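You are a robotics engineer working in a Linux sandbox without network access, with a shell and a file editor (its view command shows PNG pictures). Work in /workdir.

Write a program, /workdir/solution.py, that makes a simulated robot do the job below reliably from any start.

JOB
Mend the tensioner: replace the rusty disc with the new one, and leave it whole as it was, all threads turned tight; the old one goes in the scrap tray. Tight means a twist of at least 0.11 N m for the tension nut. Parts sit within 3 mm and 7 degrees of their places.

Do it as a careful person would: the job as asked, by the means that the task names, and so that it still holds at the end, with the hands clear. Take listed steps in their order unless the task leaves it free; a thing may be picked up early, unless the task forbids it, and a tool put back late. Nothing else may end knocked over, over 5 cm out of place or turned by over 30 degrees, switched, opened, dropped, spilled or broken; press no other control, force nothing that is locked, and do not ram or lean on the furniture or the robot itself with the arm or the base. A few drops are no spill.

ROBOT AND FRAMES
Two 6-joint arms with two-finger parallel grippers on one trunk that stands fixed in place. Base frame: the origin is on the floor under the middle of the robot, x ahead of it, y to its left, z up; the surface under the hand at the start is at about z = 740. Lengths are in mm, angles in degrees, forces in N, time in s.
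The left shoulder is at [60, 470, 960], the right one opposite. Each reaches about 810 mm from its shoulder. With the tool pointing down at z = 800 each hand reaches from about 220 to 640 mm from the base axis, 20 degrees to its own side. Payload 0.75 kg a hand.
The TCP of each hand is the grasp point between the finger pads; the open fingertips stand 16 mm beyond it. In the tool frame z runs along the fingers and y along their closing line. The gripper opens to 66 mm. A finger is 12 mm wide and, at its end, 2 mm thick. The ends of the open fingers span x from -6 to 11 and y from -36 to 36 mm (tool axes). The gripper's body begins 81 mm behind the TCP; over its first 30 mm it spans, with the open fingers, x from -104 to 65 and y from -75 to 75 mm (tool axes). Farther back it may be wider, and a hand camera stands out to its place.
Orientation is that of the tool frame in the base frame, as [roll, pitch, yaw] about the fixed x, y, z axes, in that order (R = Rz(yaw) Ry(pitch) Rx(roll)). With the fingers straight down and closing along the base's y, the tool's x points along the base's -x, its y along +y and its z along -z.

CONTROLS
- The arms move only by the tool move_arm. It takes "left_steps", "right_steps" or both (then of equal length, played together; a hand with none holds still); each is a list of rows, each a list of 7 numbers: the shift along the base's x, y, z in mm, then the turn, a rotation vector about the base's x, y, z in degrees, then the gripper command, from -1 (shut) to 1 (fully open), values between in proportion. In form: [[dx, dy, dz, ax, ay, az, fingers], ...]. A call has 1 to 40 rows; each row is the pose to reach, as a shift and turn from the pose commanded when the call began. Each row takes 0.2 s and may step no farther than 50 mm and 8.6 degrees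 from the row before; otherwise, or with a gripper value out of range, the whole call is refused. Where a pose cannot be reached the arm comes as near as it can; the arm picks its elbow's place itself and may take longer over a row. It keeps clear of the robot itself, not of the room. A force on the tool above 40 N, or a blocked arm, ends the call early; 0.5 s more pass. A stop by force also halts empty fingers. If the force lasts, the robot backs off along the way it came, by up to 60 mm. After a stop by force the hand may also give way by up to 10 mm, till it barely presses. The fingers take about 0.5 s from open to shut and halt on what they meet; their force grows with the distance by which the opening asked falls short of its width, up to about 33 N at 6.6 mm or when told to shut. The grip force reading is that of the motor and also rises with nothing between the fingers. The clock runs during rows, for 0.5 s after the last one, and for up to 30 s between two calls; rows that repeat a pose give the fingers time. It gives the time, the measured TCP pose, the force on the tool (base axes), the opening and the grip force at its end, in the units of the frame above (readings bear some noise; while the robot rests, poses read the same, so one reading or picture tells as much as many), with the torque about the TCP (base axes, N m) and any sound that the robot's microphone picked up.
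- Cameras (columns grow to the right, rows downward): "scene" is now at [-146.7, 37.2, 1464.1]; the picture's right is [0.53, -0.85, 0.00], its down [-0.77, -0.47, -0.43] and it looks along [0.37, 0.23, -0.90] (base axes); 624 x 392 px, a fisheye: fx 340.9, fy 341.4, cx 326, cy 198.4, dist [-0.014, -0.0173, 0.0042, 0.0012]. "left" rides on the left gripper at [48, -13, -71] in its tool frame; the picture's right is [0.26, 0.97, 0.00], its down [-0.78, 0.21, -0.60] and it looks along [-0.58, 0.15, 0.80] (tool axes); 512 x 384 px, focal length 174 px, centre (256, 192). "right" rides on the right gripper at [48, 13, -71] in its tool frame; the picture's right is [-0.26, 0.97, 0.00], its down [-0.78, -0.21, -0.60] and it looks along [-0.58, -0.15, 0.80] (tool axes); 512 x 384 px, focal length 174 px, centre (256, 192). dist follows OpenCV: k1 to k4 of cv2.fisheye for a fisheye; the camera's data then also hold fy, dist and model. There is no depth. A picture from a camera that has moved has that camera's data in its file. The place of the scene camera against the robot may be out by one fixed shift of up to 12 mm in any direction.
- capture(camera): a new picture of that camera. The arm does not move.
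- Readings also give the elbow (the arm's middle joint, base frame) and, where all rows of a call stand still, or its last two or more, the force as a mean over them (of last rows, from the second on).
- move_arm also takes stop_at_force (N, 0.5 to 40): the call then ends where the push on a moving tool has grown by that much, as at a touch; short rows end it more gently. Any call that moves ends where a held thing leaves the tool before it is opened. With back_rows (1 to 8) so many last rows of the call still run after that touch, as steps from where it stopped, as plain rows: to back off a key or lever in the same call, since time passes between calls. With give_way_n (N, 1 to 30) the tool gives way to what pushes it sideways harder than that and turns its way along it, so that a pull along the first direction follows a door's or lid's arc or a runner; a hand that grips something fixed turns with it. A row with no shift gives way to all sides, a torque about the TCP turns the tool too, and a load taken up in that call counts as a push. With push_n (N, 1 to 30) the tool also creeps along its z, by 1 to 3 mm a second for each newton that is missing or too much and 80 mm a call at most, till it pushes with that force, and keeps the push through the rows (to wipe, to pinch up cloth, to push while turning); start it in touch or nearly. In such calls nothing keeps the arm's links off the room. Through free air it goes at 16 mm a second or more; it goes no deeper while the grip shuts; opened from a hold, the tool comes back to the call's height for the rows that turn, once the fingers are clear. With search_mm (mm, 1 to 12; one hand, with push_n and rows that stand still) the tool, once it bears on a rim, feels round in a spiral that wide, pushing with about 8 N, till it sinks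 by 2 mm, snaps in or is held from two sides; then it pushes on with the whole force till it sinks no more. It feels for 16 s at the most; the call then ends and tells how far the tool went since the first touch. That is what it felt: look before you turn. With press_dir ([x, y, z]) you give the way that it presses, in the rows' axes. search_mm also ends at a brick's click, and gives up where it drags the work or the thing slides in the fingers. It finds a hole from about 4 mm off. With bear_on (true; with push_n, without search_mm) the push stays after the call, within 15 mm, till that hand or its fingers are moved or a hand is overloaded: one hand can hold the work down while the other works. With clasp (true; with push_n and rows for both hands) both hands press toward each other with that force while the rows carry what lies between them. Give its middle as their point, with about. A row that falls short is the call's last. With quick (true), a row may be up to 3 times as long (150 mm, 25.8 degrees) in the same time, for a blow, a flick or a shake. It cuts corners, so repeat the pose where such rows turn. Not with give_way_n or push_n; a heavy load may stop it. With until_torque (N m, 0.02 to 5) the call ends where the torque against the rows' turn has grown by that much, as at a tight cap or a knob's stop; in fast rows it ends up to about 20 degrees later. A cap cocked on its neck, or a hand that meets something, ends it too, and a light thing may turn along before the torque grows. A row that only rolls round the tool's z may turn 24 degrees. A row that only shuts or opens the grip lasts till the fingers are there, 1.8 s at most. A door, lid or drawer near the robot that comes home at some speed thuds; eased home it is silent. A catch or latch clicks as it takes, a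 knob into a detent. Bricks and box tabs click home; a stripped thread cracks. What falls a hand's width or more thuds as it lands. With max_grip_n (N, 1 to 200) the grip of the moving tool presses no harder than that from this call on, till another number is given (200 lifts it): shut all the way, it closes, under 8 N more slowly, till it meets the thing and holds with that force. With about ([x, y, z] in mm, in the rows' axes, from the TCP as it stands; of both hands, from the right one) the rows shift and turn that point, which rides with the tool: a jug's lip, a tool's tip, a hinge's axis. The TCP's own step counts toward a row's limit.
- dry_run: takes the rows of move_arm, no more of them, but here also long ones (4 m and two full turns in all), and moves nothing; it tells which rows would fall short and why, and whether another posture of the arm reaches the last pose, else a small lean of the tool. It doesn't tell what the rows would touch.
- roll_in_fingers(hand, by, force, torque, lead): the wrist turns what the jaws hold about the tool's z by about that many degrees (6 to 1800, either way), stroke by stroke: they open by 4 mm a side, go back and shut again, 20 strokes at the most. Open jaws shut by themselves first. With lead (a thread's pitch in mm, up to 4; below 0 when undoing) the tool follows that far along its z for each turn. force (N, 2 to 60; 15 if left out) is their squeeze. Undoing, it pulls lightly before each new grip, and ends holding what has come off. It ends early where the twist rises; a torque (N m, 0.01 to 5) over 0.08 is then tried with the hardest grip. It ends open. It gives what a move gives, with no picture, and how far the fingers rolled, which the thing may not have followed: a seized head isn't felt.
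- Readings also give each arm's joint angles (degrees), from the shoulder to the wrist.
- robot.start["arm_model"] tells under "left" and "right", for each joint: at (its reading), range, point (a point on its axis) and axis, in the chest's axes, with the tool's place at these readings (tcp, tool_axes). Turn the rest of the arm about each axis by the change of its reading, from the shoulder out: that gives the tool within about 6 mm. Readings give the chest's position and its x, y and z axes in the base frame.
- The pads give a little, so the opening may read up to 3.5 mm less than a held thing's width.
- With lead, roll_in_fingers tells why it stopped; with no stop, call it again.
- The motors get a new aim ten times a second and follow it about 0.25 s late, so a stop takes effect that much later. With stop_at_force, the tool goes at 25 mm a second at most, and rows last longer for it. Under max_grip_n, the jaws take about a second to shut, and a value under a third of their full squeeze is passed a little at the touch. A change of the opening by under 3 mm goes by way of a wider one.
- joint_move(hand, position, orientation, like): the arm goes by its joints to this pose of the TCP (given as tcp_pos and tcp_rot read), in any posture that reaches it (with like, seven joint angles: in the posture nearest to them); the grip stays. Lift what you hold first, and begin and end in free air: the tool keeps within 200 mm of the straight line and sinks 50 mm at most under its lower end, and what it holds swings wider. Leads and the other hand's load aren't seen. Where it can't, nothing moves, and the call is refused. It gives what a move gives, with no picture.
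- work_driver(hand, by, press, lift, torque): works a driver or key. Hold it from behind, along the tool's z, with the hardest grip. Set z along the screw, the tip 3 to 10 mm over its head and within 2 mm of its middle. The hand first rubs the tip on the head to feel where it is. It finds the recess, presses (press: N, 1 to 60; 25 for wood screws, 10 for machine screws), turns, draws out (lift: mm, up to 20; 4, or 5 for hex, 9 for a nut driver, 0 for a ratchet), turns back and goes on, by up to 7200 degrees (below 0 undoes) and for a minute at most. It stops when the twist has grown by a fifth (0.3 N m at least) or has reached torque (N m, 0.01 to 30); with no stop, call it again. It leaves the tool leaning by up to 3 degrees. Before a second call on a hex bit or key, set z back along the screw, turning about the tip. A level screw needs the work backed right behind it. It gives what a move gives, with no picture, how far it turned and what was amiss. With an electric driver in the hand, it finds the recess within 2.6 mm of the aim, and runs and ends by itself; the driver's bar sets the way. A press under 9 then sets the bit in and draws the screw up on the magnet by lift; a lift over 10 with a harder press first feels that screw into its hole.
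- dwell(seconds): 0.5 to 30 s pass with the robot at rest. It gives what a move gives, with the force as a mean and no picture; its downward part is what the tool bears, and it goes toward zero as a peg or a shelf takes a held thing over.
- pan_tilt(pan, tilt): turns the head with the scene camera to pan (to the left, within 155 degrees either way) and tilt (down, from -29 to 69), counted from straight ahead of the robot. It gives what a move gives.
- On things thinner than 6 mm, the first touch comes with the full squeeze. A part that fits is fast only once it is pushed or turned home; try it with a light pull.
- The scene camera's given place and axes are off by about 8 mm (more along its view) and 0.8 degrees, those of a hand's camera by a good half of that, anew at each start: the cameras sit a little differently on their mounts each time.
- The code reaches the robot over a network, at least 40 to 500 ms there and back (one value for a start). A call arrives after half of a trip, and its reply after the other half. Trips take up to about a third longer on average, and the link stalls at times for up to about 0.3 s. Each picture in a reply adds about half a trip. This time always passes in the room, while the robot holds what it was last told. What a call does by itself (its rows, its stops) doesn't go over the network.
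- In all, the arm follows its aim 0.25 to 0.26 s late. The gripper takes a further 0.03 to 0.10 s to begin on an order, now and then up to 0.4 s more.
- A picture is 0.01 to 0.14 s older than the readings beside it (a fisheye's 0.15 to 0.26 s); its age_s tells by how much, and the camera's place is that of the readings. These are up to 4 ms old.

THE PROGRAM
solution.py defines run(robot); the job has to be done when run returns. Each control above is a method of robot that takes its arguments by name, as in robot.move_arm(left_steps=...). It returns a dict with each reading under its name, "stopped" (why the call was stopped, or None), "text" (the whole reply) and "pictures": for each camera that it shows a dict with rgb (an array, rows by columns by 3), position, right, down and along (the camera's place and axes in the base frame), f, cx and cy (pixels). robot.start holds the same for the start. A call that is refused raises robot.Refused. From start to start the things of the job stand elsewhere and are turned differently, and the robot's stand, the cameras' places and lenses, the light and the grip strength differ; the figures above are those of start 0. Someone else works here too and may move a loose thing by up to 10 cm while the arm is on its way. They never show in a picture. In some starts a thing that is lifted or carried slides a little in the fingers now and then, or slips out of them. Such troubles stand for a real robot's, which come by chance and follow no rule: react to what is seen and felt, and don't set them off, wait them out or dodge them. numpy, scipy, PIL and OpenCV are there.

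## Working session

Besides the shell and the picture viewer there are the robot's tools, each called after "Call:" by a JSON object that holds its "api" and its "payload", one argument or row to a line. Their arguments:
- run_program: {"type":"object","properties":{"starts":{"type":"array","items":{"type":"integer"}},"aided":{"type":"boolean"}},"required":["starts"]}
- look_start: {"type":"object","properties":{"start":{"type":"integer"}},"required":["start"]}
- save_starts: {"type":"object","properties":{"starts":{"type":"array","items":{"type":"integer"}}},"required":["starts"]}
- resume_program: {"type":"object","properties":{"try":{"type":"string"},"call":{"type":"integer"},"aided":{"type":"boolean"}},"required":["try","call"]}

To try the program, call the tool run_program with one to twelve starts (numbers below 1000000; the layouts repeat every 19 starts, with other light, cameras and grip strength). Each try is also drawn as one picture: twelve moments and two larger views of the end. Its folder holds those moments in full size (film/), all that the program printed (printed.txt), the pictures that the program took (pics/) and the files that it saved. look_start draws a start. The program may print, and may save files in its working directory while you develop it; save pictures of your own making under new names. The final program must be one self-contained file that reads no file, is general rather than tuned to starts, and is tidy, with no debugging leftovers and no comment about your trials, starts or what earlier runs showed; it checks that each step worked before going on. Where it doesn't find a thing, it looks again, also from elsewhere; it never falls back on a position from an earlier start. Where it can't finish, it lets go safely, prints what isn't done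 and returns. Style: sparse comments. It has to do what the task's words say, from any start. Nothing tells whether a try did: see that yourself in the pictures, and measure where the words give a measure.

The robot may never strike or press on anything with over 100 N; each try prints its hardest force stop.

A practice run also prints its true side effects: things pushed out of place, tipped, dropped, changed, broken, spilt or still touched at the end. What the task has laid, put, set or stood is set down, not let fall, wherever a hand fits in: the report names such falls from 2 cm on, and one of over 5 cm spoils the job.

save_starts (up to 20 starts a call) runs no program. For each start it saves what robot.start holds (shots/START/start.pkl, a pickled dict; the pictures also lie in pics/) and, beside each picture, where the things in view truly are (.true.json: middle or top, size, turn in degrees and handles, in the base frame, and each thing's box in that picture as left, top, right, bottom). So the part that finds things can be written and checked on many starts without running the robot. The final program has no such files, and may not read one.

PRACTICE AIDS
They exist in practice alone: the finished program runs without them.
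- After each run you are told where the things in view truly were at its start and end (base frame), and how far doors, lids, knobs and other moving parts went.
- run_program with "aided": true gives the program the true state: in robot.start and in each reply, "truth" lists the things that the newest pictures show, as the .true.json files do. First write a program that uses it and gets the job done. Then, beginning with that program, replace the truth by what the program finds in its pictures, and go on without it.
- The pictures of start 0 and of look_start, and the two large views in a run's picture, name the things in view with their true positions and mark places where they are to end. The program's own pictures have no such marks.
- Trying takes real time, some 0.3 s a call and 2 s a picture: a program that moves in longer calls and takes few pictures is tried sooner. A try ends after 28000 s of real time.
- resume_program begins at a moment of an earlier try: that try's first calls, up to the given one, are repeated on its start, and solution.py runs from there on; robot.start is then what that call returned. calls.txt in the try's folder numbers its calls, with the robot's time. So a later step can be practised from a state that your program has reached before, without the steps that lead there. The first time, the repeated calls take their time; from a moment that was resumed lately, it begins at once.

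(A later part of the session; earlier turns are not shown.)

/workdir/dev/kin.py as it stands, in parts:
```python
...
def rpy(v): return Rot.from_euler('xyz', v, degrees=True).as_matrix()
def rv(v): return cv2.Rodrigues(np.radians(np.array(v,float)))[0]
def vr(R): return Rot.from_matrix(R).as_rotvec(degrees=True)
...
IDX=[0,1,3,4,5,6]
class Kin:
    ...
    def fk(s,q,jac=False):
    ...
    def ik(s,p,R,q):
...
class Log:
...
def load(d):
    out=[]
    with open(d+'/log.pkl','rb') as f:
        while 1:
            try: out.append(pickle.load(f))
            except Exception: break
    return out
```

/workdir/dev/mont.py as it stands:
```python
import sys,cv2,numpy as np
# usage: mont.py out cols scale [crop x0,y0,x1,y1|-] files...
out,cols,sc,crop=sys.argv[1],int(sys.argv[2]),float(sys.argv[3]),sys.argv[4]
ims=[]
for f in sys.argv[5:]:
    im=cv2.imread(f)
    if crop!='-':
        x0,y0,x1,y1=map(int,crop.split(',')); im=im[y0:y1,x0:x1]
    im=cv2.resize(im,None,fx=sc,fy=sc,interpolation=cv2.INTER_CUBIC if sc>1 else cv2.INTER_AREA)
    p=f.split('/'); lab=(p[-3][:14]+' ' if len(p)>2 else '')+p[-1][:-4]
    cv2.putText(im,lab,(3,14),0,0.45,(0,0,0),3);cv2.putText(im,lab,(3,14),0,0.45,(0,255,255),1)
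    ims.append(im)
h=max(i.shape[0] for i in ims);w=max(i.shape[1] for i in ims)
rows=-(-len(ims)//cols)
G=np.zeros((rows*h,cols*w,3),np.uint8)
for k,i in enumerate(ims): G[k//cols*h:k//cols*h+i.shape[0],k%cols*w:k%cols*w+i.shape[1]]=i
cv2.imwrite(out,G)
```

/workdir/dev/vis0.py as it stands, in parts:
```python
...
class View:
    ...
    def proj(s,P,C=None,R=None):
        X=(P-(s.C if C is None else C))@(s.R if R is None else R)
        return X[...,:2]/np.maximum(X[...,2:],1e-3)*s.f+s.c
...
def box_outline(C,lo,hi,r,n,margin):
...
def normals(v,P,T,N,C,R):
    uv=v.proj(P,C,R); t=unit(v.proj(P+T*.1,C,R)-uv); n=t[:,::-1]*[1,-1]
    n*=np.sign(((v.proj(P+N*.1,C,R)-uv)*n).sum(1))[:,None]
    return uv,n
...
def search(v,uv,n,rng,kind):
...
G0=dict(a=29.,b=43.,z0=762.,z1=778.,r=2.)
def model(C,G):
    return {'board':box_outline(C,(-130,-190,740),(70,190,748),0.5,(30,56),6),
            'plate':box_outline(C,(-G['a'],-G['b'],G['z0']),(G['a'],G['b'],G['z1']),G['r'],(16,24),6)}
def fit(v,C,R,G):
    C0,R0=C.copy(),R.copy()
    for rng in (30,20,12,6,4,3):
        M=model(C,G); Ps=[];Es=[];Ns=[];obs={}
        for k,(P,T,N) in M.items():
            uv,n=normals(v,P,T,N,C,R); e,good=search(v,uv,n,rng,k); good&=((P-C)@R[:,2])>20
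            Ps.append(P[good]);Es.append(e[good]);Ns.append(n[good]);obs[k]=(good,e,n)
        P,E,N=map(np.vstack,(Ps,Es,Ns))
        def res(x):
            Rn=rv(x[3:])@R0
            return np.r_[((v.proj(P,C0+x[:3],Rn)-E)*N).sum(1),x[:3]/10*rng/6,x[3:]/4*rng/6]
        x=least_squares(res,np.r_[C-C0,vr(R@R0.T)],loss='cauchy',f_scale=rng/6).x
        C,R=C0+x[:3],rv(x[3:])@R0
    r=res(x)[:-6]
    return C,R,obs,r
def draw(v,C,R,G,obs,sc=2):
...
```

View /workdir/pics/a.png

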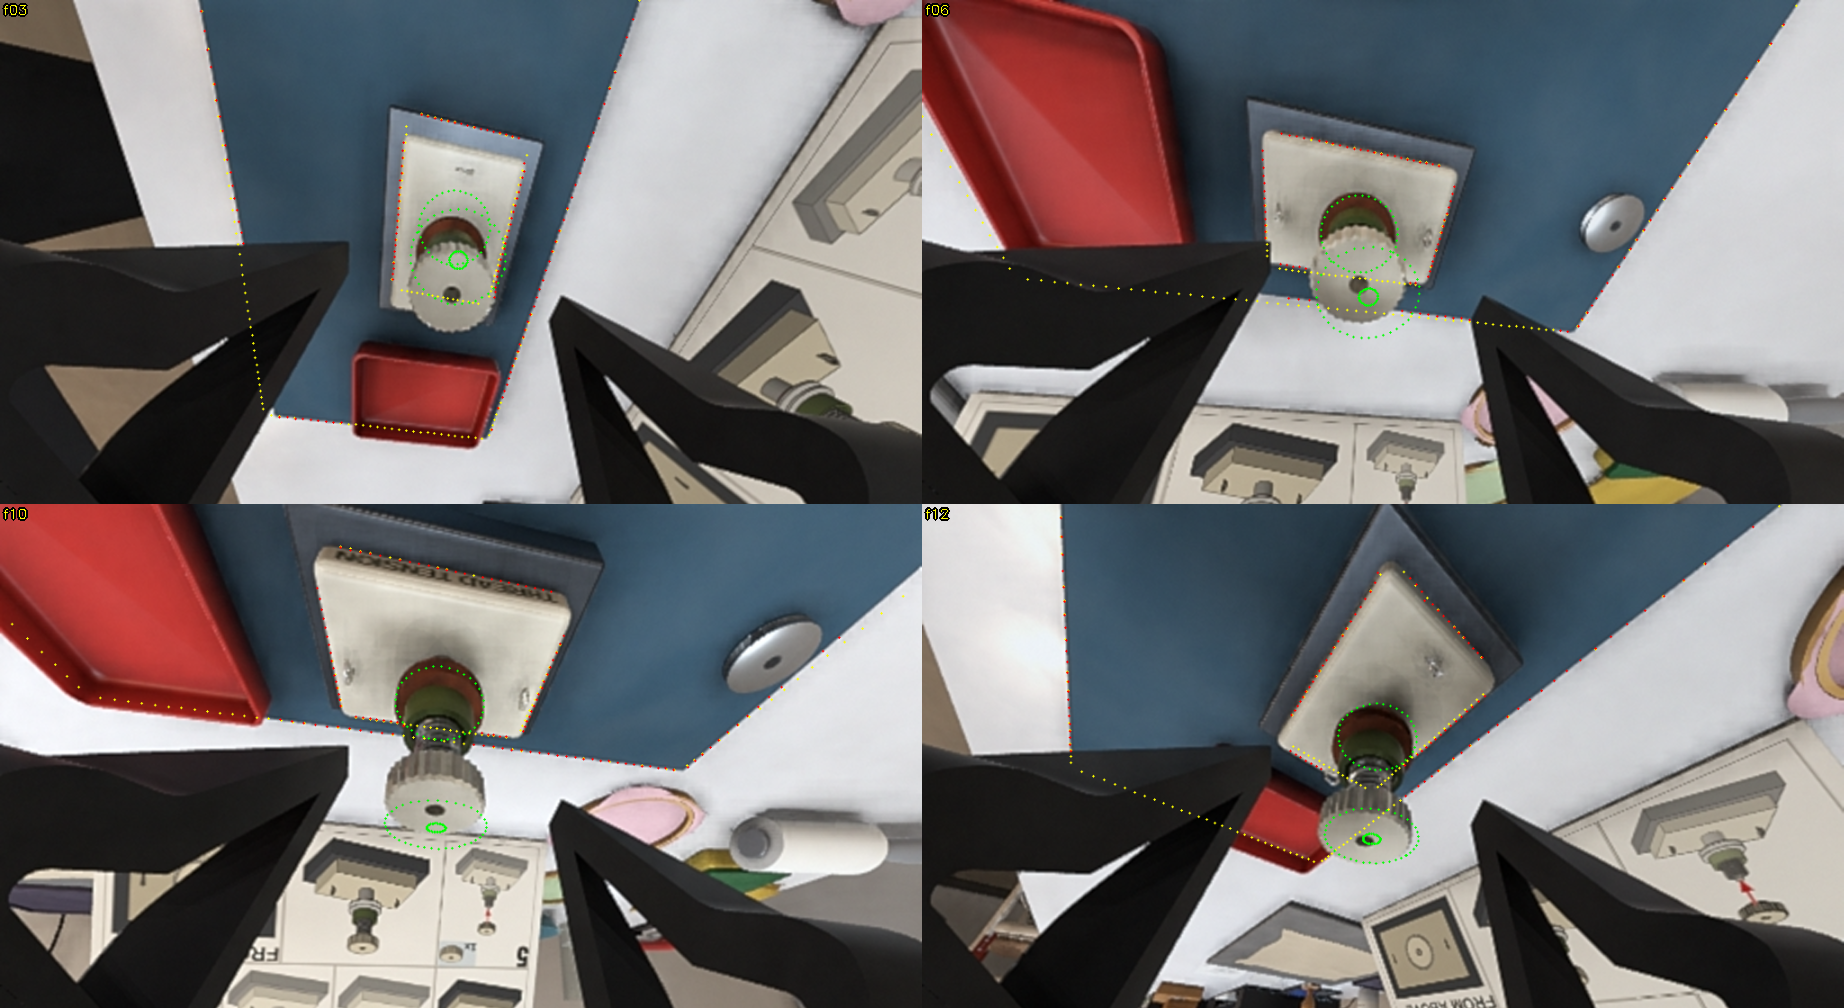

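```bash
cd /workdir; cat > dev/geo.py <<'E'
from vis0 import *
import glob
def hole(v,guess):
    L=cv2.GaussianBlur(v.rgb.mean(2),(0,0),1.0); best=None
    a=np.linspace(0,2*np.pi,16,endpoint=False)
    sc=v.f/((np.array([0,0,851])-v.C)@v.R[:,2])
    ring=np.min([np.roll(L,(int(round(8*sc*np.sin(t)*0.7)),int(round(8*sc*np.cos(t)))),(0,1)) for t in a],0)
    S=ring-cv2.GaussianBlur(L,(0,0),1.2)
    y,x=np.mgrid[:384,:512]; S[np.hypot(x-guess[0],y-guess[1])>30]=-99
    j,i=np.unravel_index(S.argmax(),S.shape)
    if S.max()<25: return None
    m=((L<ring[j,i]-0.35*S.max())&(np.hypot(x-i,y-j)<7*sc)).astype(np.uint8)
    n,lab=cv2.connectedComponents(m); m=lab==lab[j,i]
    h=cv2.convexHull(np.c_[x[m],y[m]].astype(np.int32)); M=cv2.moments(h)
    return np.array([M['m10'],M['m01']])/M['m00']
def fit2(v,C,R,G,h,rngs):
    C0,R0=C.copy(),R.copy()
    for rng in rngs:
        M=model(C,G); Ps=[];Es=[];Ns=[];obs={}
        for k,(P,T,N) in M.items():
            uv,n=normals(v,P,T,N,C,R); e,good=search(v,uv,n,rng,k); good&=((P-C)@R[:,2])>20
            if rng>10 and k=='plate': good[:]=False
            Ps.append(P[good]);Es.append(e[good]);Ns.append(n[good]);obs[k]=(good,e,n)
        P,E,N=map(np.vstack,(Ps,Es,Ns))
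        def res(x):
            Rn=rv(x[3:])@R0
            return np.r_[((v.proj(P,C0+x[:3],Rn)-E)*N).sum(1),np.tile(v.proj(np.array([0,0,851.]),C0+x[:3],Rn)-h,8),x[:3]/10*rng/6,x[3:]/4*rng/6]
        x=least_squares(res,np.r_[C-C0,vr(R@R0.T)],loss='soft_l1',f_scale=rng/12).x
        C,R=C0+x[:3],rv(x[3:])@R0
    return C,R,obs,res(x)[:-6]
data=[]
G=dict(a=29.,b=43.,z0=768.,z1=784.,r=3.)
for d in sorted(glob.glob('/workdir/runs/005_*')):
    L=load(d); c=[t for t in L[0][2]['truth'] if t['name']=='tension nut'][0]['centre']; c=np.array([c[0],c[1],0]); k=0
    for i,(n,a,o) in enumerate(L):
        if n=='capture' and a['camera']!='scene':
            k+=1
            if k<3 or k>12 or k==11: continue
            v=View(o['pictures'][a['camera']]); v.C-=c
            h=hole(v,v.proj(np.array([0,0,851.])))
            if h is None: print('nohole',d,k);continue
            C,R,obs,r=fit2(v,v.C,v.R,G,h,(30,20,12,8,5))
            data.append(dict(v=v,C=C,R=R,obs=obs,d=d,k=k,o=L[i-1][2],s=a['camera'],c=c,h=h))
keys=list(G)
def resid(D,x):
    G=dict(zip(keys,x[:5])); v=D['v'];Cn=D['C']+x[5:8];Rn=rv(x[8:])@D['R'];out=[np.tile(v.proj(np.array([0,0,851.]),Cn,Rn)-D['h'],4)]
    for k,(P,T,N) in model(Cn,G).items():
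        g,e,n=D['obs'][k]; out.append(((v.proj(P[g],Cn,Rn)-e[g])*n[g]).sum(1))
    return np.concatenate(out)
for it in range(8):
    H=np.eye(5)*1e-3;b=np.zeros(5);rr=[]
    for D in data:
        x=np.r_[list(G.values()),np.zeros(6)]; r=resid(D,x); rr.append(r)
        J=np.array([(resid(D,x+1e-3*e)-r)/1e-3 for e in np.eye(11)]).T
        w=1/np.sqrt(1+(r/0.3)**2); J*=w[:,None]; r=r*w
        Q=np.linalg.qr(J[:,5:])[0]; A=J[:,:5]-Q@(Q.T@J[:,:5]); H+=A.T@A;b+=A.T@r
    G=dict(zip(keys,np.array(list(G.values()))-np.linalg.solve(H,b)*1.3)); print({k:round(float(x),2) for k,x in G.items()},np.median(np.abs(np.concatenate(rr))))
    for D in data: D['C'],D['R'],D['obs'],D['r']=fit2(D['v'],D['C'],D['R'],G,D['h'],(5,3))
for D in data:
    v,C,R=D['v'],D['C'],D['R']
    p=np.array(D['o'][D['s']+'_tcp_pos'])-D['c']; pt=C+R@v.R.T@(p-v.C)
    print(D['d'][-3:],D['k'],'dR',vr(R@v.R.T),'dTCP',pt-p,[int(x[0].sum()) for x in D['obs'].values()],round(np.median(np.abs(D['r'])),2),D['r'][-2:])
    if D['d'].endswith('t4'): cv2.imwrite(f'/workdir/pics/f{D["k"]:02d}.png',draw(v,C,R,G,D['obs']))
E
cd dev; time python3 geo.py; cd ..; python3 dev/mont.py pics/a.png 2 0.9 0,0,1024,500 pics/f03.png pics/f06.png pics/f10.png pics/f12.png
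```

```text
{'a': 29.83, 'b': 45.09, 'z0': 767.39, 'z1': 783.68, 'r': 4.04} 0.3868541621725135
{'a': 30.03, 'b': 45.26, 'z0': 766.57, 'z1': 785.47, 'r': 6.71} 0.14422315877498365
{'a': 30.1, 'b': 45.32, 'z0': 766.26, 'z1': 786.34, 'r': 7.95} 0.13915032184949713
{'a': 30.13, 'b': 45.34, 'z0': 766.1, 'z1': 786.8, 'r': 8.59} 0.1351936666825612
{'a': 30.14, 'b': 45.35, 'z0': 766.09, 'z1': 786.99, 'r': 8.87} 0.13554776250983983
{'a': 30.14, 'b': 45.36, 'z0': 766.2, 'z1': 787.02, 'r': 8.91} 0.1364721299320648
{'a': 30.15, 'b': 45.36, 'z0': 766.14, 'z1': 787.14, 'r': 9.06} 0.13465553277200132
{'a': 30.15, 'b': 45.36, 'z0': 766.1, 'z1': 787.21, 'r': 9.15} 0.13555547719811392
rt0 3 dR [-2.8  -1.79 -0.1 ] dTCP [3.64 2.67 0.9 ] [76, 62] 0.14 [0.23 0.02]
rt0 4 dR [-2.89 -1.92 -0.12] dTCP [1.73 1.9  0.81] [77, 63] 0.13 [0.11 0.  ]
rt0 5 dR [-3.08 -2.09 -0.1 ] dTCP [-0.04  0.76  1.01] [75, 63] 0.13 [0.44 0.05]
rt0 6 dR [-3.23 -2.25 -0.14] dTCP [-0.38 -1.35  1.15] [57, 64] 0.13 [0.07 0.29]
rt0 7 dR [-3.13 -2.35 -0.05] dTCP [-0.14 -3.4   1.2 ] [32, 64] 0.14 [-0.25  0.04]
rt0 8 dR [-3.06 -2.36 -0.11] dTCP [ 1.89 -4.63  1.05] [83, 61] 0.1 [-0.18 -0.14]
rt0 9 dR [-2.99 -2.33 -0.11] dTCP [ 3.67 -5.02  0.97] [89, 64] 0.14 [-0.14 -0.09]
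rt0 10 dR [-2.09 -2.34  0.17] dTCP [1.62 1.14 2.  ] [43, 55] 0.18 [-0.13 -2.15]
rt0 12 dR [-2.57 -1.9   0.82] dTCP [-2.28 -2.78 -2.57] [66, 63] 0.22 [-2.28 -0.56]
t13 3 dR [-0.78  0.37  0.94] dTCP [ 0.92 -3.   -0.19] [95, 63] 0.14 [0.25 0.13]
t13 4 dR [-0.86  0.3   0.93] dTCP [ 1.12 -3.   -0.31] [94, 62] 0.15 [0.13 0.13]
t13 5 dR [-1.    0.19  0.97] dTCP [ 0.97 -2.86 -0.18] [86, 64] 0.16 [0.16 0.05]
t13 6 dR [-1.01  0.1   1.05] dTCP [ 0.74 -3.37 -0.01] [51, 64] 0.11 [ 0.11 -0.03]
t13 7 dR [-1.01 -0.08  0.94] dTCP [ 0.56 -3.27 -0.34] [76, 64] 0.15 [-0.1   0.07]
t13 8 dR [-0.9  -0.11  0.98] dTCP [ 0.89 -3.38 -0.5 ] [73, 63] 0.09 [-0.07 -0.09]
t13 9 dR [-0.89 -0.03  1.  ] dTCP [ 1.08 -3.28 -0.77] [68, 63] 0.13 [-0.11 -0.18]
t13 10 dR [-1.41  0.19  0.58] dTCP [ 4.65 -3.49 -0.5 ] [59, 56] 0.17 [-0.37 -2.36]
t13 12 dR [-0.9  -0.66  1.18] dTCP [-0.02 -1.37 -1.52] [60, 65] 0.22 [-2.07 -0.37]
t16 3 dR [-3.04 -0.37 -0.45] dTCP [-3.39 -2.    5.89] [60, 62] 0.12 [0.02 0.03]
t16 4 dR [-2.9  -0.27 -0.47] dTCP [-5.7  -1.96  5.92] [66, 65] 0.1 [0.26 0.06]
t16 5 dR [-2.98 -0.07 -0.49] dTCP [-7.92 -3.35  5.63] [77, 64] 0.17 [0.04 0.48]
t16 6 dR [-3.04  0.36 -0.61] dTCP [-9.28 -5.21  5.72] [59, 64] 0.11 [-0.1   0.03]
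t16 7 dR [-3.23  0.52 -0.5 ] dTCP [-8.72 -7.7   5.69] [82, 66] 0.1 [-0.21  0.03]
t16 8 dR [-3.53  0.58 -0.48] dTCP [-7.74 -9.85  6.02] [98, 62] 0.13 [-0.04 -0.26]
t16 9 dR [-3.77  0.54 -0.52] dTCP [ -5.65 -11.12   5.89] [101, 67] 0.13 [ 0.05 -0.19]
t16 10 dR [-2.08  1.33 -0.44] dTCP [-9.73 -4.54  1.56] [55, 52] 0.15 [ 0.51 -1.61]
t16 12 dR [-2.61 -1.41  0.35] dTCP [-2.9   0.09  6.82] [59, 61] 0.19 [ 1.13 -0.2 ]
rt4 3 dR [ 3.18 -1.59 -4.01] dTCP [4.37 0.37 3.62] [65, 69] 0.14 [0.05 0.2 ]
rt4 4 dR [ 3.21 -1.79 -3.93] dTCP [4.85 1.87 3.84] [66, 66] 0.07 [-0.01  0.01]
rt4 5 dR [ 3.12 -1.83 -4.05] dTCP [4.74 3.45 3.29] [62, 62] 0.13 [0.08 0.41]
rt4 6 dR [ 3.22 -1.71 -4.15] dTCP [3.7  4.67 3.66] [45, 61] 0.08 [-0.05  0.01]
rt4 7 dR [ 3.41 -1.73 -3.96] dTCP [2.32 5.39 3.37] [74, 66] 0.1 [-0.07 -0.08]
rt4 8 dR [ 3.38 -1.52 -4.11] dTCP [1.14 5.18 3.5 ] [86, 61] 0.15 [-0.01 -0.29]
rt4 9 dR [ 3.33 -1.39 -4.12] dTCP [-0.24  4.56  3.23] [87, 66] 0.15 [ 0.07 -0.28]
rt4 10 dR [ 4.31 -1.8  -4.26] dTCP [5.42 2.5  5.66] [52, 66] 0.18 [ 0.35 -1.92]
rt4 12 dR [ 3.15 -2.78 -5.18] dTCP [0.35 1.25 1.14] [51, 62] 0.18 [ 1.7  -0.55]
real	0m5.795s
user	0m5.824s
sys	0m0.179s
```

View /workdir/pics/a.png

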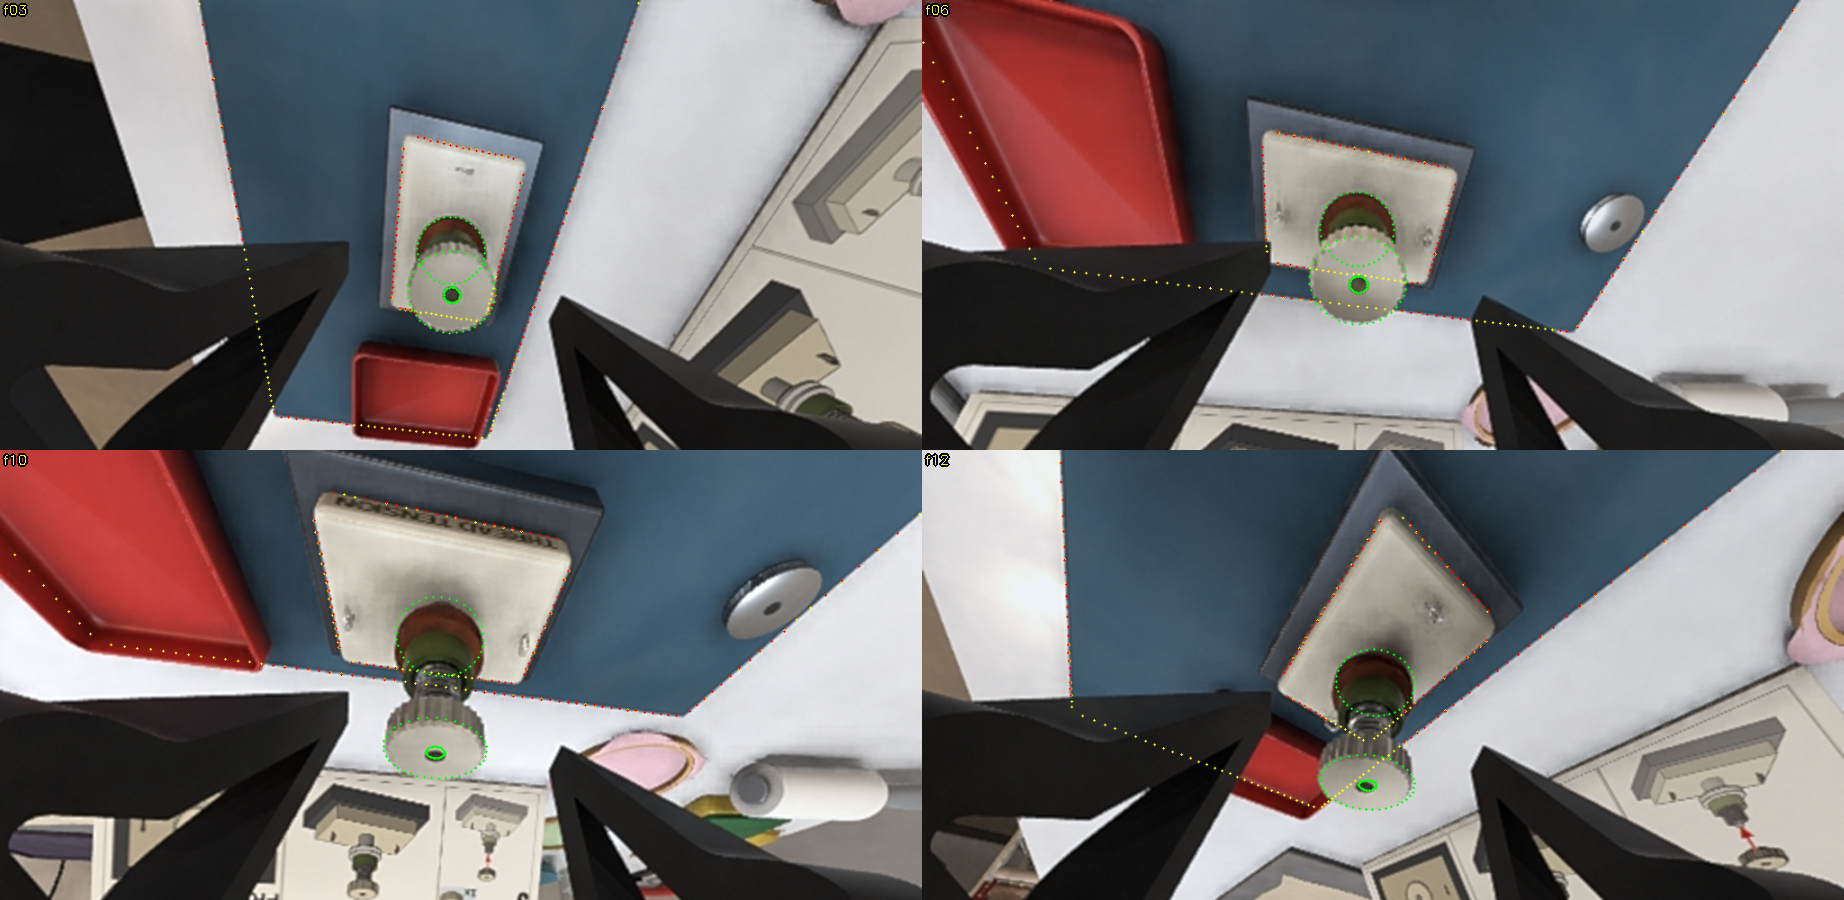

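```bash
cd /workdir/dev; python3 - <<'E'
s=open('geo.py').read()
s=s.replace("G=dict(a=29.,b=43.,z0=768.,z1=784.,r=3.)","G=dict(a=30.,b=45.,z0=851.,z1=784.,r=3.)")
s=s.replace("np.array([0,0,851.]),C0+x","np.array([0,0,G['z0']]),C0+x").replace("np.array([0,0,851.]),Cn","np.array([0,0,G['z0']]),Cn")
s=s.replace("if rng>10 and k=='plate': good[:]=False","if rng>10 and k=='plate': good[:]=False\n            if k=='plate': good&=(N[:,2]>0.03)")
s=s.replace("def hole(",'''def model(C,G):
    return {'board':box_outline(C,(-130,-190,740),(70,190,748),0.5,(30,56),6),
            'plate':box_outline(C,(-G['a'],-G['b'],768),(G['a'],G['b'],G['z1']),G['r'],(16,24),6)}
import vis0; vis0.model=model
def hole(''')
s=s.replace("range(8):","range(14):").replace("    print(D['d']","    if D['k'] in(3,6,9,10,12):print(D['d']")
open('geo2.py','w').write(s)
E
python3 geo2.py | tail -24
```

```text
{'a': 29.93, 'b': 44.93, 'z0': 852.13, 'z1': 782.28, 'r': 1.57} 0.09330500891948446
{'a': 29.93, 'b': 44.93, 'z0': 852.13, 'z1': 782.29, 'r': 1.58} 0.09321697526434933
{'a': 29.93, 'b': 44.93, 'z0': 852.12, 'z1': 782.27, 'r': 1.55} 0.0932155169992955
{'a': 29.93, 'b': 44.93, 'z0': 852.14, 'z1': 782.29, 'r': 1.57} 0.09296503938178746
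rt0 3 dR [-2.75 -1.84 -0.1 ] dTCP [3.5  2.01 0.92] [76, 47] 0.12 [ 0.18 -0.03]
rt0 6 dR [-3.17 -1.97 -0.17] dTCP [ 0.63 -1.54  0.97] [57, 40] 0.09 [-0.04  0.04]
rt0 9 dR [-3.1  -2.3  -0.12] dTCP [ 3.77 -4.54  1.1 ] [89, 47] 0.12 [-0.15  0.03]
rt0 10 dR [-2.24 -2.52 -0.03] dTCP [0.34 1.46 2.51] [43, 45] 0.11 [-0.11 -0.08]
rt0 12 dR [-2.72 -1.38  0.85] dTCP [-0.68 -3.05 -2.38] [65, 23] 0.07 [-0.03 -0.04]
t13 3 dR [-0.71  0.36  0.95] dTCP [ 0.85 -3.72 -0.25] [95, 48] 0.12 [0.1 0. ]
t13 6 dR [-1.    0.25  0.96] dTCP [ 1.43 -3.47 -0.11] [51, 40] 0.08 [ 0.04 -0.05]
t13 9 dR [-1.06  0.    0.93] dTCP [ 1.17 -2.87 -0.57] [68, 47] 0.09 [-0.09  0.03]
t13 10 dR [-1.3  -0.1   0.71] dTCP [ 2.91 -3.48  0.18] [61, 44] 0.11 [ 0.07 -0.11]
t13 12 dR [-1.12 -0.06  1.1 ] dTCP [ 1.51 -1.41 -1.26] [60, 25] 0.08 [-0.01 -0.03]
t16 3 dR [-2.94 -0.29 -0.45] dTCP [-3.12 -2.63  5.83] [60, 46] 0.08 [0.01 0.04]
t16 6 dR [-3.04  0.54 -0.47] dTCP [-8.39 -5.13  5.56] [58, 40] 0.08 [-0.01 -0.  ]
t16 9 dR [-3.87  0.49 -0.5 ] dTCP [ -5.76 -10.79   6.13] [101, 51] 0.09 [-0.05  0.04]
t16 10 dR [-2.18  1.23 -0.6 ] dTCP [-10.9   -4.43   2.12] [56, 44] 0.07 [0.03 0.  ]
t16 12 dR [-2.21 -1.03  0.65] dTCP [-2.38  0.43  7.88] [59, 25] 0.06 [0.01 0.07]
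rt4 3 dR [ 3.22 -1.57 -4.05] dTCP [ 4.47 -0.29  3.54] [66, 53] 0.1 [0.11 0.06]
rt4 6 dR [ 3.21 -1.54 -4.07] dTCP [4.41 4.75 3.52] [45, 37] 0.05 [-0.01  0.01]
rt4 9 dR [ 3.18 -1.48 -4.07] dTCP [-0.4   4.74  3.73] [87, 50] 0.1 [-0.12  0.02]
rt4 10 dR [ 4.14 -2.02 -4.42] dTCP [3.67 2.6  6.59] [52, 46] 0.05 [0.01 0.02]
rt4 12 dR [ 3.54 -2.25 -5.05] dTCP [1.44 1.36 1.59] [51, 25] 0.08 [0.05 0.08]
```

```bash
cd /workdir; cat dev/kin.py - > solution.py <<'E'
def run(robot):
    robot=Log(robot)
    K=Kin(robot.start['arm_model']['left'])
    robot.joint_move(hand='right',position=[330,-400,1050],orientation=[180,0,180])
    robot.joint_move(hand='left',position=[380,100,960],orientation=[180,0,90])
    P=[440,40,905]
    o=robot.joint_move(hand='left',position=P,orientation=[180,0,90])
    pc,Rc=np.array(P,float),rpy([180,0,90])
    q0=K.ik(pc,Rc,np.array(o['left_joint angles'])[IDX]); rec=[]
    def goq(qs,pic=False):
        nonlocal pc,Rc
        rows=[]
        for q in qs:
            p,R=K.fk(q); rows.append([*map(float,p-pc),*map(float,vr(R@Rc.T)),1.0])
        o=robot.move_arm(left_steps=rows); pc,Rc=p,R
        rec.append((qs[-1],o,robot.capture(camera='left') if pic else None))
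    d=np.array([1,-1,-1,1,1,1.])
    for i,a in enumerate(list(np.arange(0.05,1.51,0.05))+list(np.arange(1.45,-0.76,-0.05))):
        goq([q0+a*d*[1,2,1,1,1,1]+np.array([0,-1,0,0,0,0])],i%4==0)
    rng=np.random.default_rng(0)
    for i in range(16):
        q=q0+rng.uniform(-.5,.5,6)+[0,-1,0,0,0,0]
        A=np.array([.5,2,1.3,.8,1,.8])
        goq([q+A*(1-k/10)*(-1)**k for k in range(11)],i%2==0)
    pickle.dump((q0,rec),open('rec.pkl','wb'))
E
cat > dev/an1.py <<'E'
from vis0 import *
import glob
d=sorted(glob.glob('/workdir/runs/*'))[-1]
q0,rec=pickle.load(open(d+'/rec.pkl','rb')); K=Kin(load(d)[0][2]['arm_model']['left'])
def est(o):
    q=np.array(o['left_joint angles'])[IDX]; p,R,J=K.fk(q,True)
    e=np.r_[np.array(o['left_tcp_pos'])-p,vr(rpy(o['left_tcp_rot'])@R.T)]; W=np.array([8,8,8,20,20,20.])
    return q+np.linalg.lstsq(np.vstack([J*W[:,None],np.eye(6)*25]),np.r_[e*W,np.zeros(6)],rcond=None)[0]
Q=np.array([est(o) for _,o,_ in rec])-q0; QC=np.array([q for q,_,_ in rec])-q0
im=np.full((800,1500,3),255,np.uint8)
for j in range(6):
    ox,oy=j%3*500+250,j//3*400+200; s=110 if j!=1 else 55
    if j==1: ox+=80
    for g in range(-4,5):
        if abs(g*s)<200: cv2.line(im,(ox+g*s,oy-195),(ox+g*s,oy+195),(220,220,220));cv2.line(im,(ox-240,oy+g*s),(ox+170,oy+g*s),(220,220,220))
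    pts=np.c_[ox+QC[:,j]*s,oy-Q[:,j]*s].astype(np.int32)
    cv2.polylines(im,[pts[:75]],False,(255,0,0),1,cv2.LINE_AA)
    for p in pts[75:]: cv2.circle(im,tuple(map(int,p)),2,(0,0,255),-1)
cv2.imwrite('/workdir/pics/a.png',im)
print('dither',(Q-QC)[75:].mean(0),(Q-QC)[75:].std(0))
G=dict(a=29.93,b=44.93,z0=768.,z1=782.3,r=1.55)
C=None
for q,o,pic in rec:
    if pic is None: continue
    v=View(pic['pictures']['left']); c=np.array([440,40,0]); v.C-=c
    C,R,obs,r=fit(v,v.C+[6,-2,4],rv([3.2,-1.6,-4])@v.R,G)
    p=np.array(o['left_tcp_pos'])-c; pt=C+R@v.R.T@(p-v.C)
    print(p,'dR',vr(R@v.R.T),'dTCP',pt-p,round(np.median(np.abs(r)),2),o['left_force'])
E
sed -i 's/for rng in (30,20,12,6,4,3):/for rng in (8,6,4,3):/' dev/vis0.py
```

```text
(no output)
```

Call:
{"api": "run_program", "payload": {
  "starts": [4]
}}

```text
start 4: the program crashed; ended at 68 s after 98 calls; force stops 0; side effects: none; picture: runs/006_start4/film.png
truly, at the start (base frame, mm): disc middle [424.0, 198.0, 753.0], turned -46.0 degrees; tension nut middle [440.0, 40.0, 843.0], turned -90.0 degrees; scrap top [440.0, -95.0, 752.0], turned -90.0 degrees; tensioner block middle [440.0, 40.0, 795.0], turned -90.0 degrees; scrap tray middle [440.0, -95.0, 759.0], turned -90.0 degrees; service board middle [410.0, 40.0, 744.0], turned -90.0 degrees; embroidery hoop middle [604.0, 239.0, 744.0], turned -20.0 degrees
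truly, at the end (base frame, mm): disc middle [424.0, 198.0, 753.0], turned -46.0 degrees; spring cup middle [440.0, 40.0, 814.0], turned -90.0 degrees; tension nut middle [440.0, 40.0, 843.0], turned -90.0 degrees; rusty disc middle [440.0, 40.0, 803.0], turned -90.0 degrees; scrap top [440.0, -95.0, 752.0], turned -90.0 degrees; tensioner block middle [440.0, 40.0, 795.0], turned -90.0 degrees; service board middle [410.0, 40.0, 744.0], turned -90.0 degrees; scrap tray middle [440.0, -95.0, 759.0], turned -90.0 degrees; embroidery hoop middle [604.0, 239.0, 744.0], turned -20.0 degrees; tensioner leaflet middle [730.0, -35.0, 873.0], turned -90.0 degrees; lint roller middle [560.0, 460.0, 766.0], turned -85.0 degrees; sponge middle [650.0, 410.0, 756.0]
Traceback (most recent call last):
  File "solution.py", line 73, in run
    goq([q+A*(1-k/10)*(-1)**k for k in range(11)],i%2==0)
    ~~~^^^^^^^^^^^^^^^^^^^^^^^^^^^^^^^^^^^^^^^^^^^^^^^^^^
  File "solution.py", line 64, in goq
    o=robot.move_arm(left_steps=rows); pc,Rc=p,R
  File "solution.py", line 41, in f
    o=getattr(s._r,n)(**k); s._put(n,k,o); return o
Refused: row 2 steps farther than a row can; nothing moved
```

```bash
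cd /workdir/dev; python3 an1.py
```

```text
Traceback (most recent call last):
  File "/workdir/dev/an1.py", line 4, in <module>
    q0,rec=pickle.load(open(d+'/rec.pkl','rb')); K=Kin(load(d)[0][2]['arm_model']['left'])
                       ~~~~^^^^^^^^^^^^^^^^^^^
FileNotFoundError: [Errno 2] No such file or directory: '/workdir/runs/006_start4/rec.pkl'
```

View /workdir/pics/a.png

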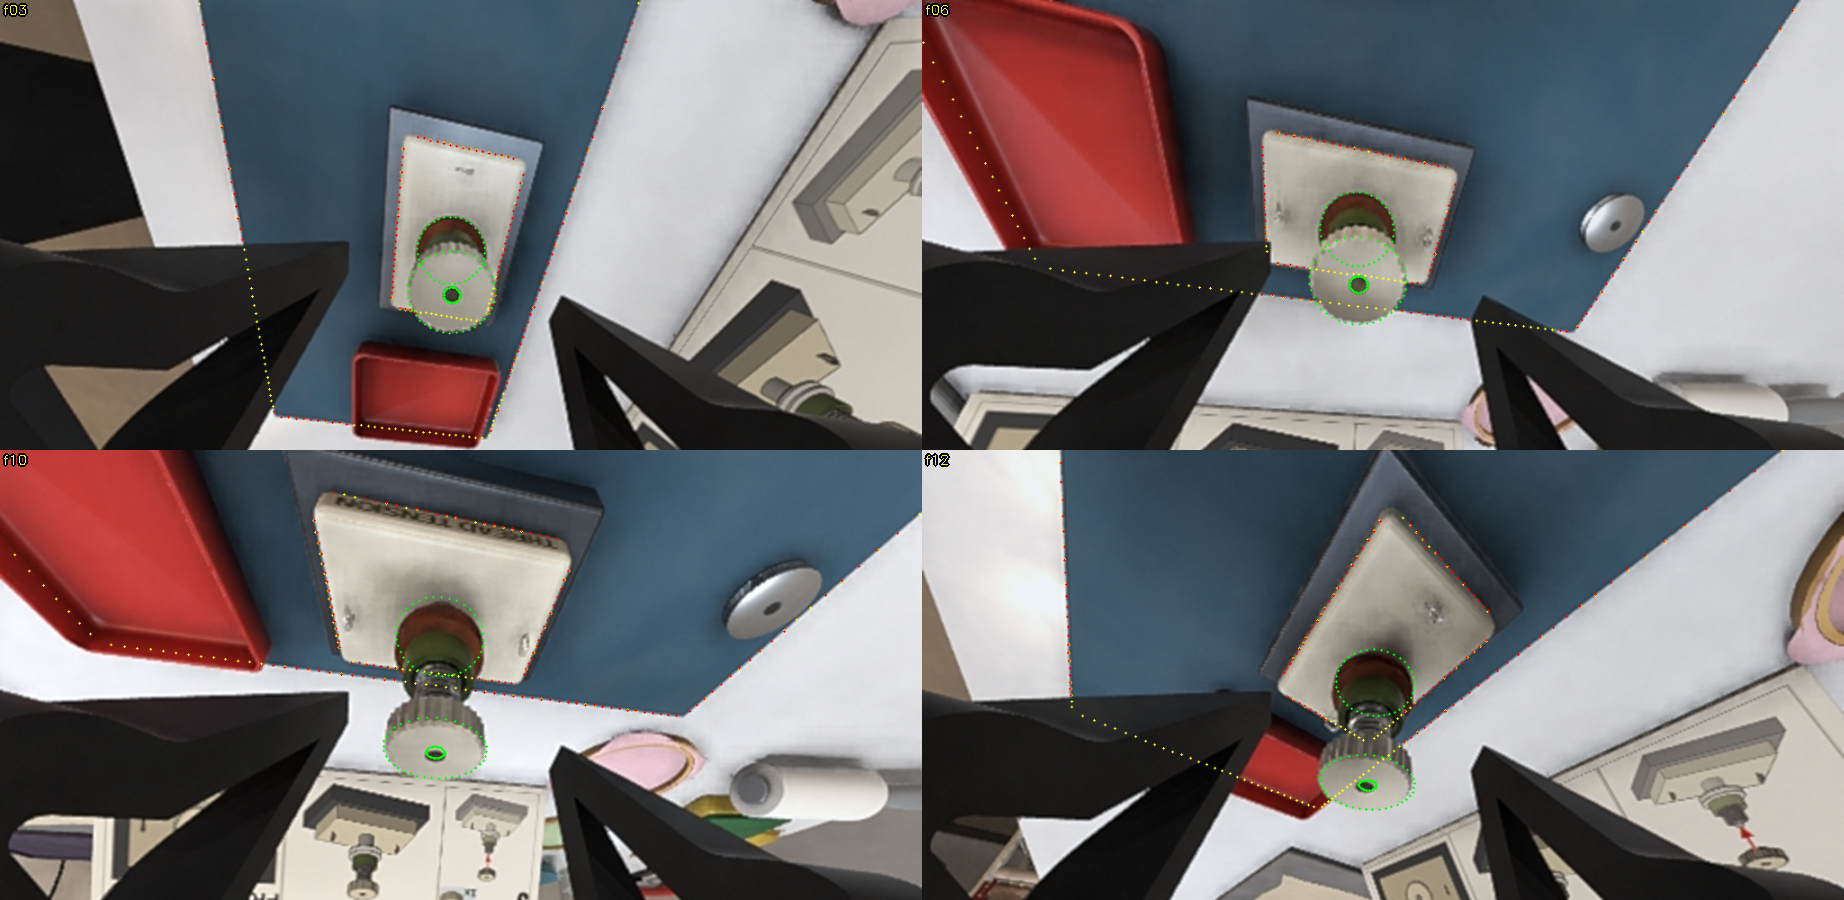

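```bash
cd /workdir; sed -i 's/A=np.array(\[.5,2,1.3,.8,1,.8\])/A=np.array([.5,1.8,-1.3,.8,-.8,.8])/' solution.py
```

```text
(no output)
```

Call:
{"api": "run_program", "payload": {
  "starts": [4],
  "aided": true
}}

```text
start 4: the program ran to its end; ended at 113 s after 121 calls; force stops 0; side effects: none; picture: runs/007_start4/film.png
truly, at the start (base frame, mm): disc middle [424.0, 198.0, 753.0], turned -46.0 degrees; tension nut middle [440.0, 40.0, 843.0], turned -90.0 degrees; scrap top [440.0, -95.0, 752.0], turned -90.0 degrees; tensioner block middle [440.0, 40.0, 795.0], turned -90.0 degrees; scrap tray middle [440.0, -95.0, 759.0], turned -90.0 degrees; service board middle [410.0, 40.0, 744.0], turned -90.0 degrees; embroidery hoop middle [604.0, 239.0, 744.0], turned -20.0 degrees
truly, at the end (base frame, mm): disc middle [424.0, 198.0, 753.0], turned -46.0 degrees; spring cup middle [440.0, 40.0, 814.0], turned -90.0 degrees; tension nut middle [440.0, 40.0, 843.0], turned -90.0 degrees; rusty disc middle [440.0, 40.0, 803.0], turned -90.0 degrees; scrap top [440.0, -95.0, 752.0], turned -90.0 degrees; tensioner block middle [440.0, 40.0, 795.0], turned -90.0 degrees; service board middle [410.0, 40.0, 744.0], turned -90.0 degrees; scrap tray middle [440.0, -95.0, 759.0], turned -90.0 degrees; embroidery hoop middle [604.0, 239.0, 744.0], turned -20.0 degrees; tensioner leaflet middle [730.0, -35.0, 873.0], turned -90.0 degrees; embroidery hoop middle [773.0, 252.0, 744.0], turned 40.0 degrees; sponge middle [650.0, 410.0, 756.0]
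```

```bash
cd /workdir/dev; python3 an1.py
```

```text
dither [ 0.02  1.81  0.38  0.01 -0.01  0.03] [0.03 0.29 0.33 0.06 0.23 0.09]
[ -1.9  -0.2 899.9] dR [ 3.17 -1.63 -3.8 ] dTCP [ 4.   -0.05  3.45] 0.11 [12.2, -14.4, 4.2]
[ -2.3  -0.3 902.5] dR [ 3.14 -1.67 -3.77] dTCP [ 3.83 -0.15  4.29] 0.1 [11.8, -13.5, 2.3]
[ -4.   -1.4 905.4] dR [ 3.12 -1.63 -3.78] dTCP [ 4.16 -0.09  3.5 ] 0.1 [-9.3, 11.7, -6.3]
[ -6.2  -4.1 907.4] dR [ 3.13 -1.59 -3.81] dTCP [4.15 0.12 3.34] 0.11 [-2.6, 2.9, -5.1]
[ -8.1  -6.9 909. ] dR [ 3.1  -1.72 -3.81] dTCP [ 3.82 -0.01  3.23] 0.13 [22.0, -25.4, 3.4]
[-10.9  -7.2 910.8] dR [ 3.12 -1.73 -3.81] dTCP [ 4.04 -0.19  3.22] 0.09 [0.3, 2.1, -7.4]
[-13.   -9.4 916.3] dR [ 3.09 -1.75 -3.75] dTCP [3.76 0.01 3.43] 0.11 [2.4, -2.6, -6.1]
[-14.4 -10.9 924.4] dR [ 3.11 -1.85 -3.73] dTCP [ 3.69 -0.08  3.43] 0.12 [-2.6, 4.8, -7.2]
[-14.4 -11.5 924.1] dR [ 3.09 -1.87 -3.72] dTCP [ 3.67 -0.16  3.35] 0.09 [-3.2, 4.1, -5.7]
[-13.5 -11.2 919.5] dR [ 3.09 -1.83 -3.76] dTCP [3.64 0.16 3.16] 0.11 [10.9, -13.3, 0.0]
[-11.8  -9.5 916.9] dR [ 3.13 -1.77 -3.8 ] dTCP [ 3.87 -0.05  3.34] 0.12 [17.3, -22.0, 3.5]
[ -9.1  -7.9 921.4] dR [ 3.17 -1.72 -3.75] dTCP [ 3.85 -0.22  3.54] 0.12 [10.4, -12.0, 5.0]
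[ -7.5  -5.6 912.4] dR [ 3.11 -1.73 -3.83] dTCP [3.92 0.01 3.49] 0.13 [13.0, -16.4, 3.8]
[ -4.8  -4.1 915.5] dR [ 3.15 -1.73 -3.78] dTCP [ 3.85 -0.01  3.6 ] 0.11 [6.8, -7.6, 5.4]
[ -3.7  -1.4 910.6] dR [ 3.19 -1.67 -3.8 ] dTCP [ 4.1  -0.02  3.47] 0.11 [-19.6, 21.0, -3.9]
[ -1.1   0.1 904.2] dR [ 3.2  -1.65 -3.83] dTCP [ 3.97 -0.16  3.56] 0.13 [5.8, -7.7, 5.2]
[  1.2   1.7 902.5] dR [ 3.09 -1.63 -3.83] dTCP [ 4.24 -0.2   4.18] 0.11 [-11.5, 11.1, 0.5]
[  2.1   4.1 894. ] dR [ 3.14 -1.6  -3.86] dTCP [4.06 0.24 3.73] 0.11 [6.1, -9.1, 4.1]
[  3.8   6.  892. ] dR [ 3.15 -1.62 -3.84] dTCP [4.14 0.28 3.74] 0.1 [0.5, -3.0, 4.2]
[ -1.3   1.3 892.3] dR [ 3.13 -1.55 -3.89] dTCP [ 4.28 -0.11  3.62] 0.12 [21.4, -24.3, 1.3]
[ -4.6   0.8 896.3] dR [ 3.14 -1.6  -3.9 ] dTCP [4.08 0.02 3.53] 0.1 [-6.5, 6.4, -4.6]
[ -5.5   1.  895.2] dR [ 3.09 -1.54 -3.89] dTCP [4.3  0.09 3.37] 0.13 [-12.5, 13.5, -4.5]
[ -1.5   3.1 895. ] dR [ 3.14 -1.61 -3.81] dTCP [ 4.08 -0.11  3.76] 0.11 [-6.3, 5.9, -1.0]
[  1.3   6.3 894.6] dR [ 3.08 -1.56 -3.83] dTCP [3.98 0.21 3.7 ] 0.09 [5.1, -5.8, 1.4]
[  0.5   1.  898.2] dR [ 3.13 -1.6  -3.91] dTCP [4.04 0.   3.46] 0.1 [-7.8, 9.6, -5.5]
[ -1.4   1.9 894. ] dR [ 3.13 -1.61 -3.84] dTCP [4.   0.06 3.6 ] 0.09 [12.4, -14.7, 4.2]
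[ -2.    0.8 892.6] dR [ 3.09 -1.59 -3.89] dTCP [4.07 0.26 3.33] 0.12 [-6.1, 7.2, -3.3]
```

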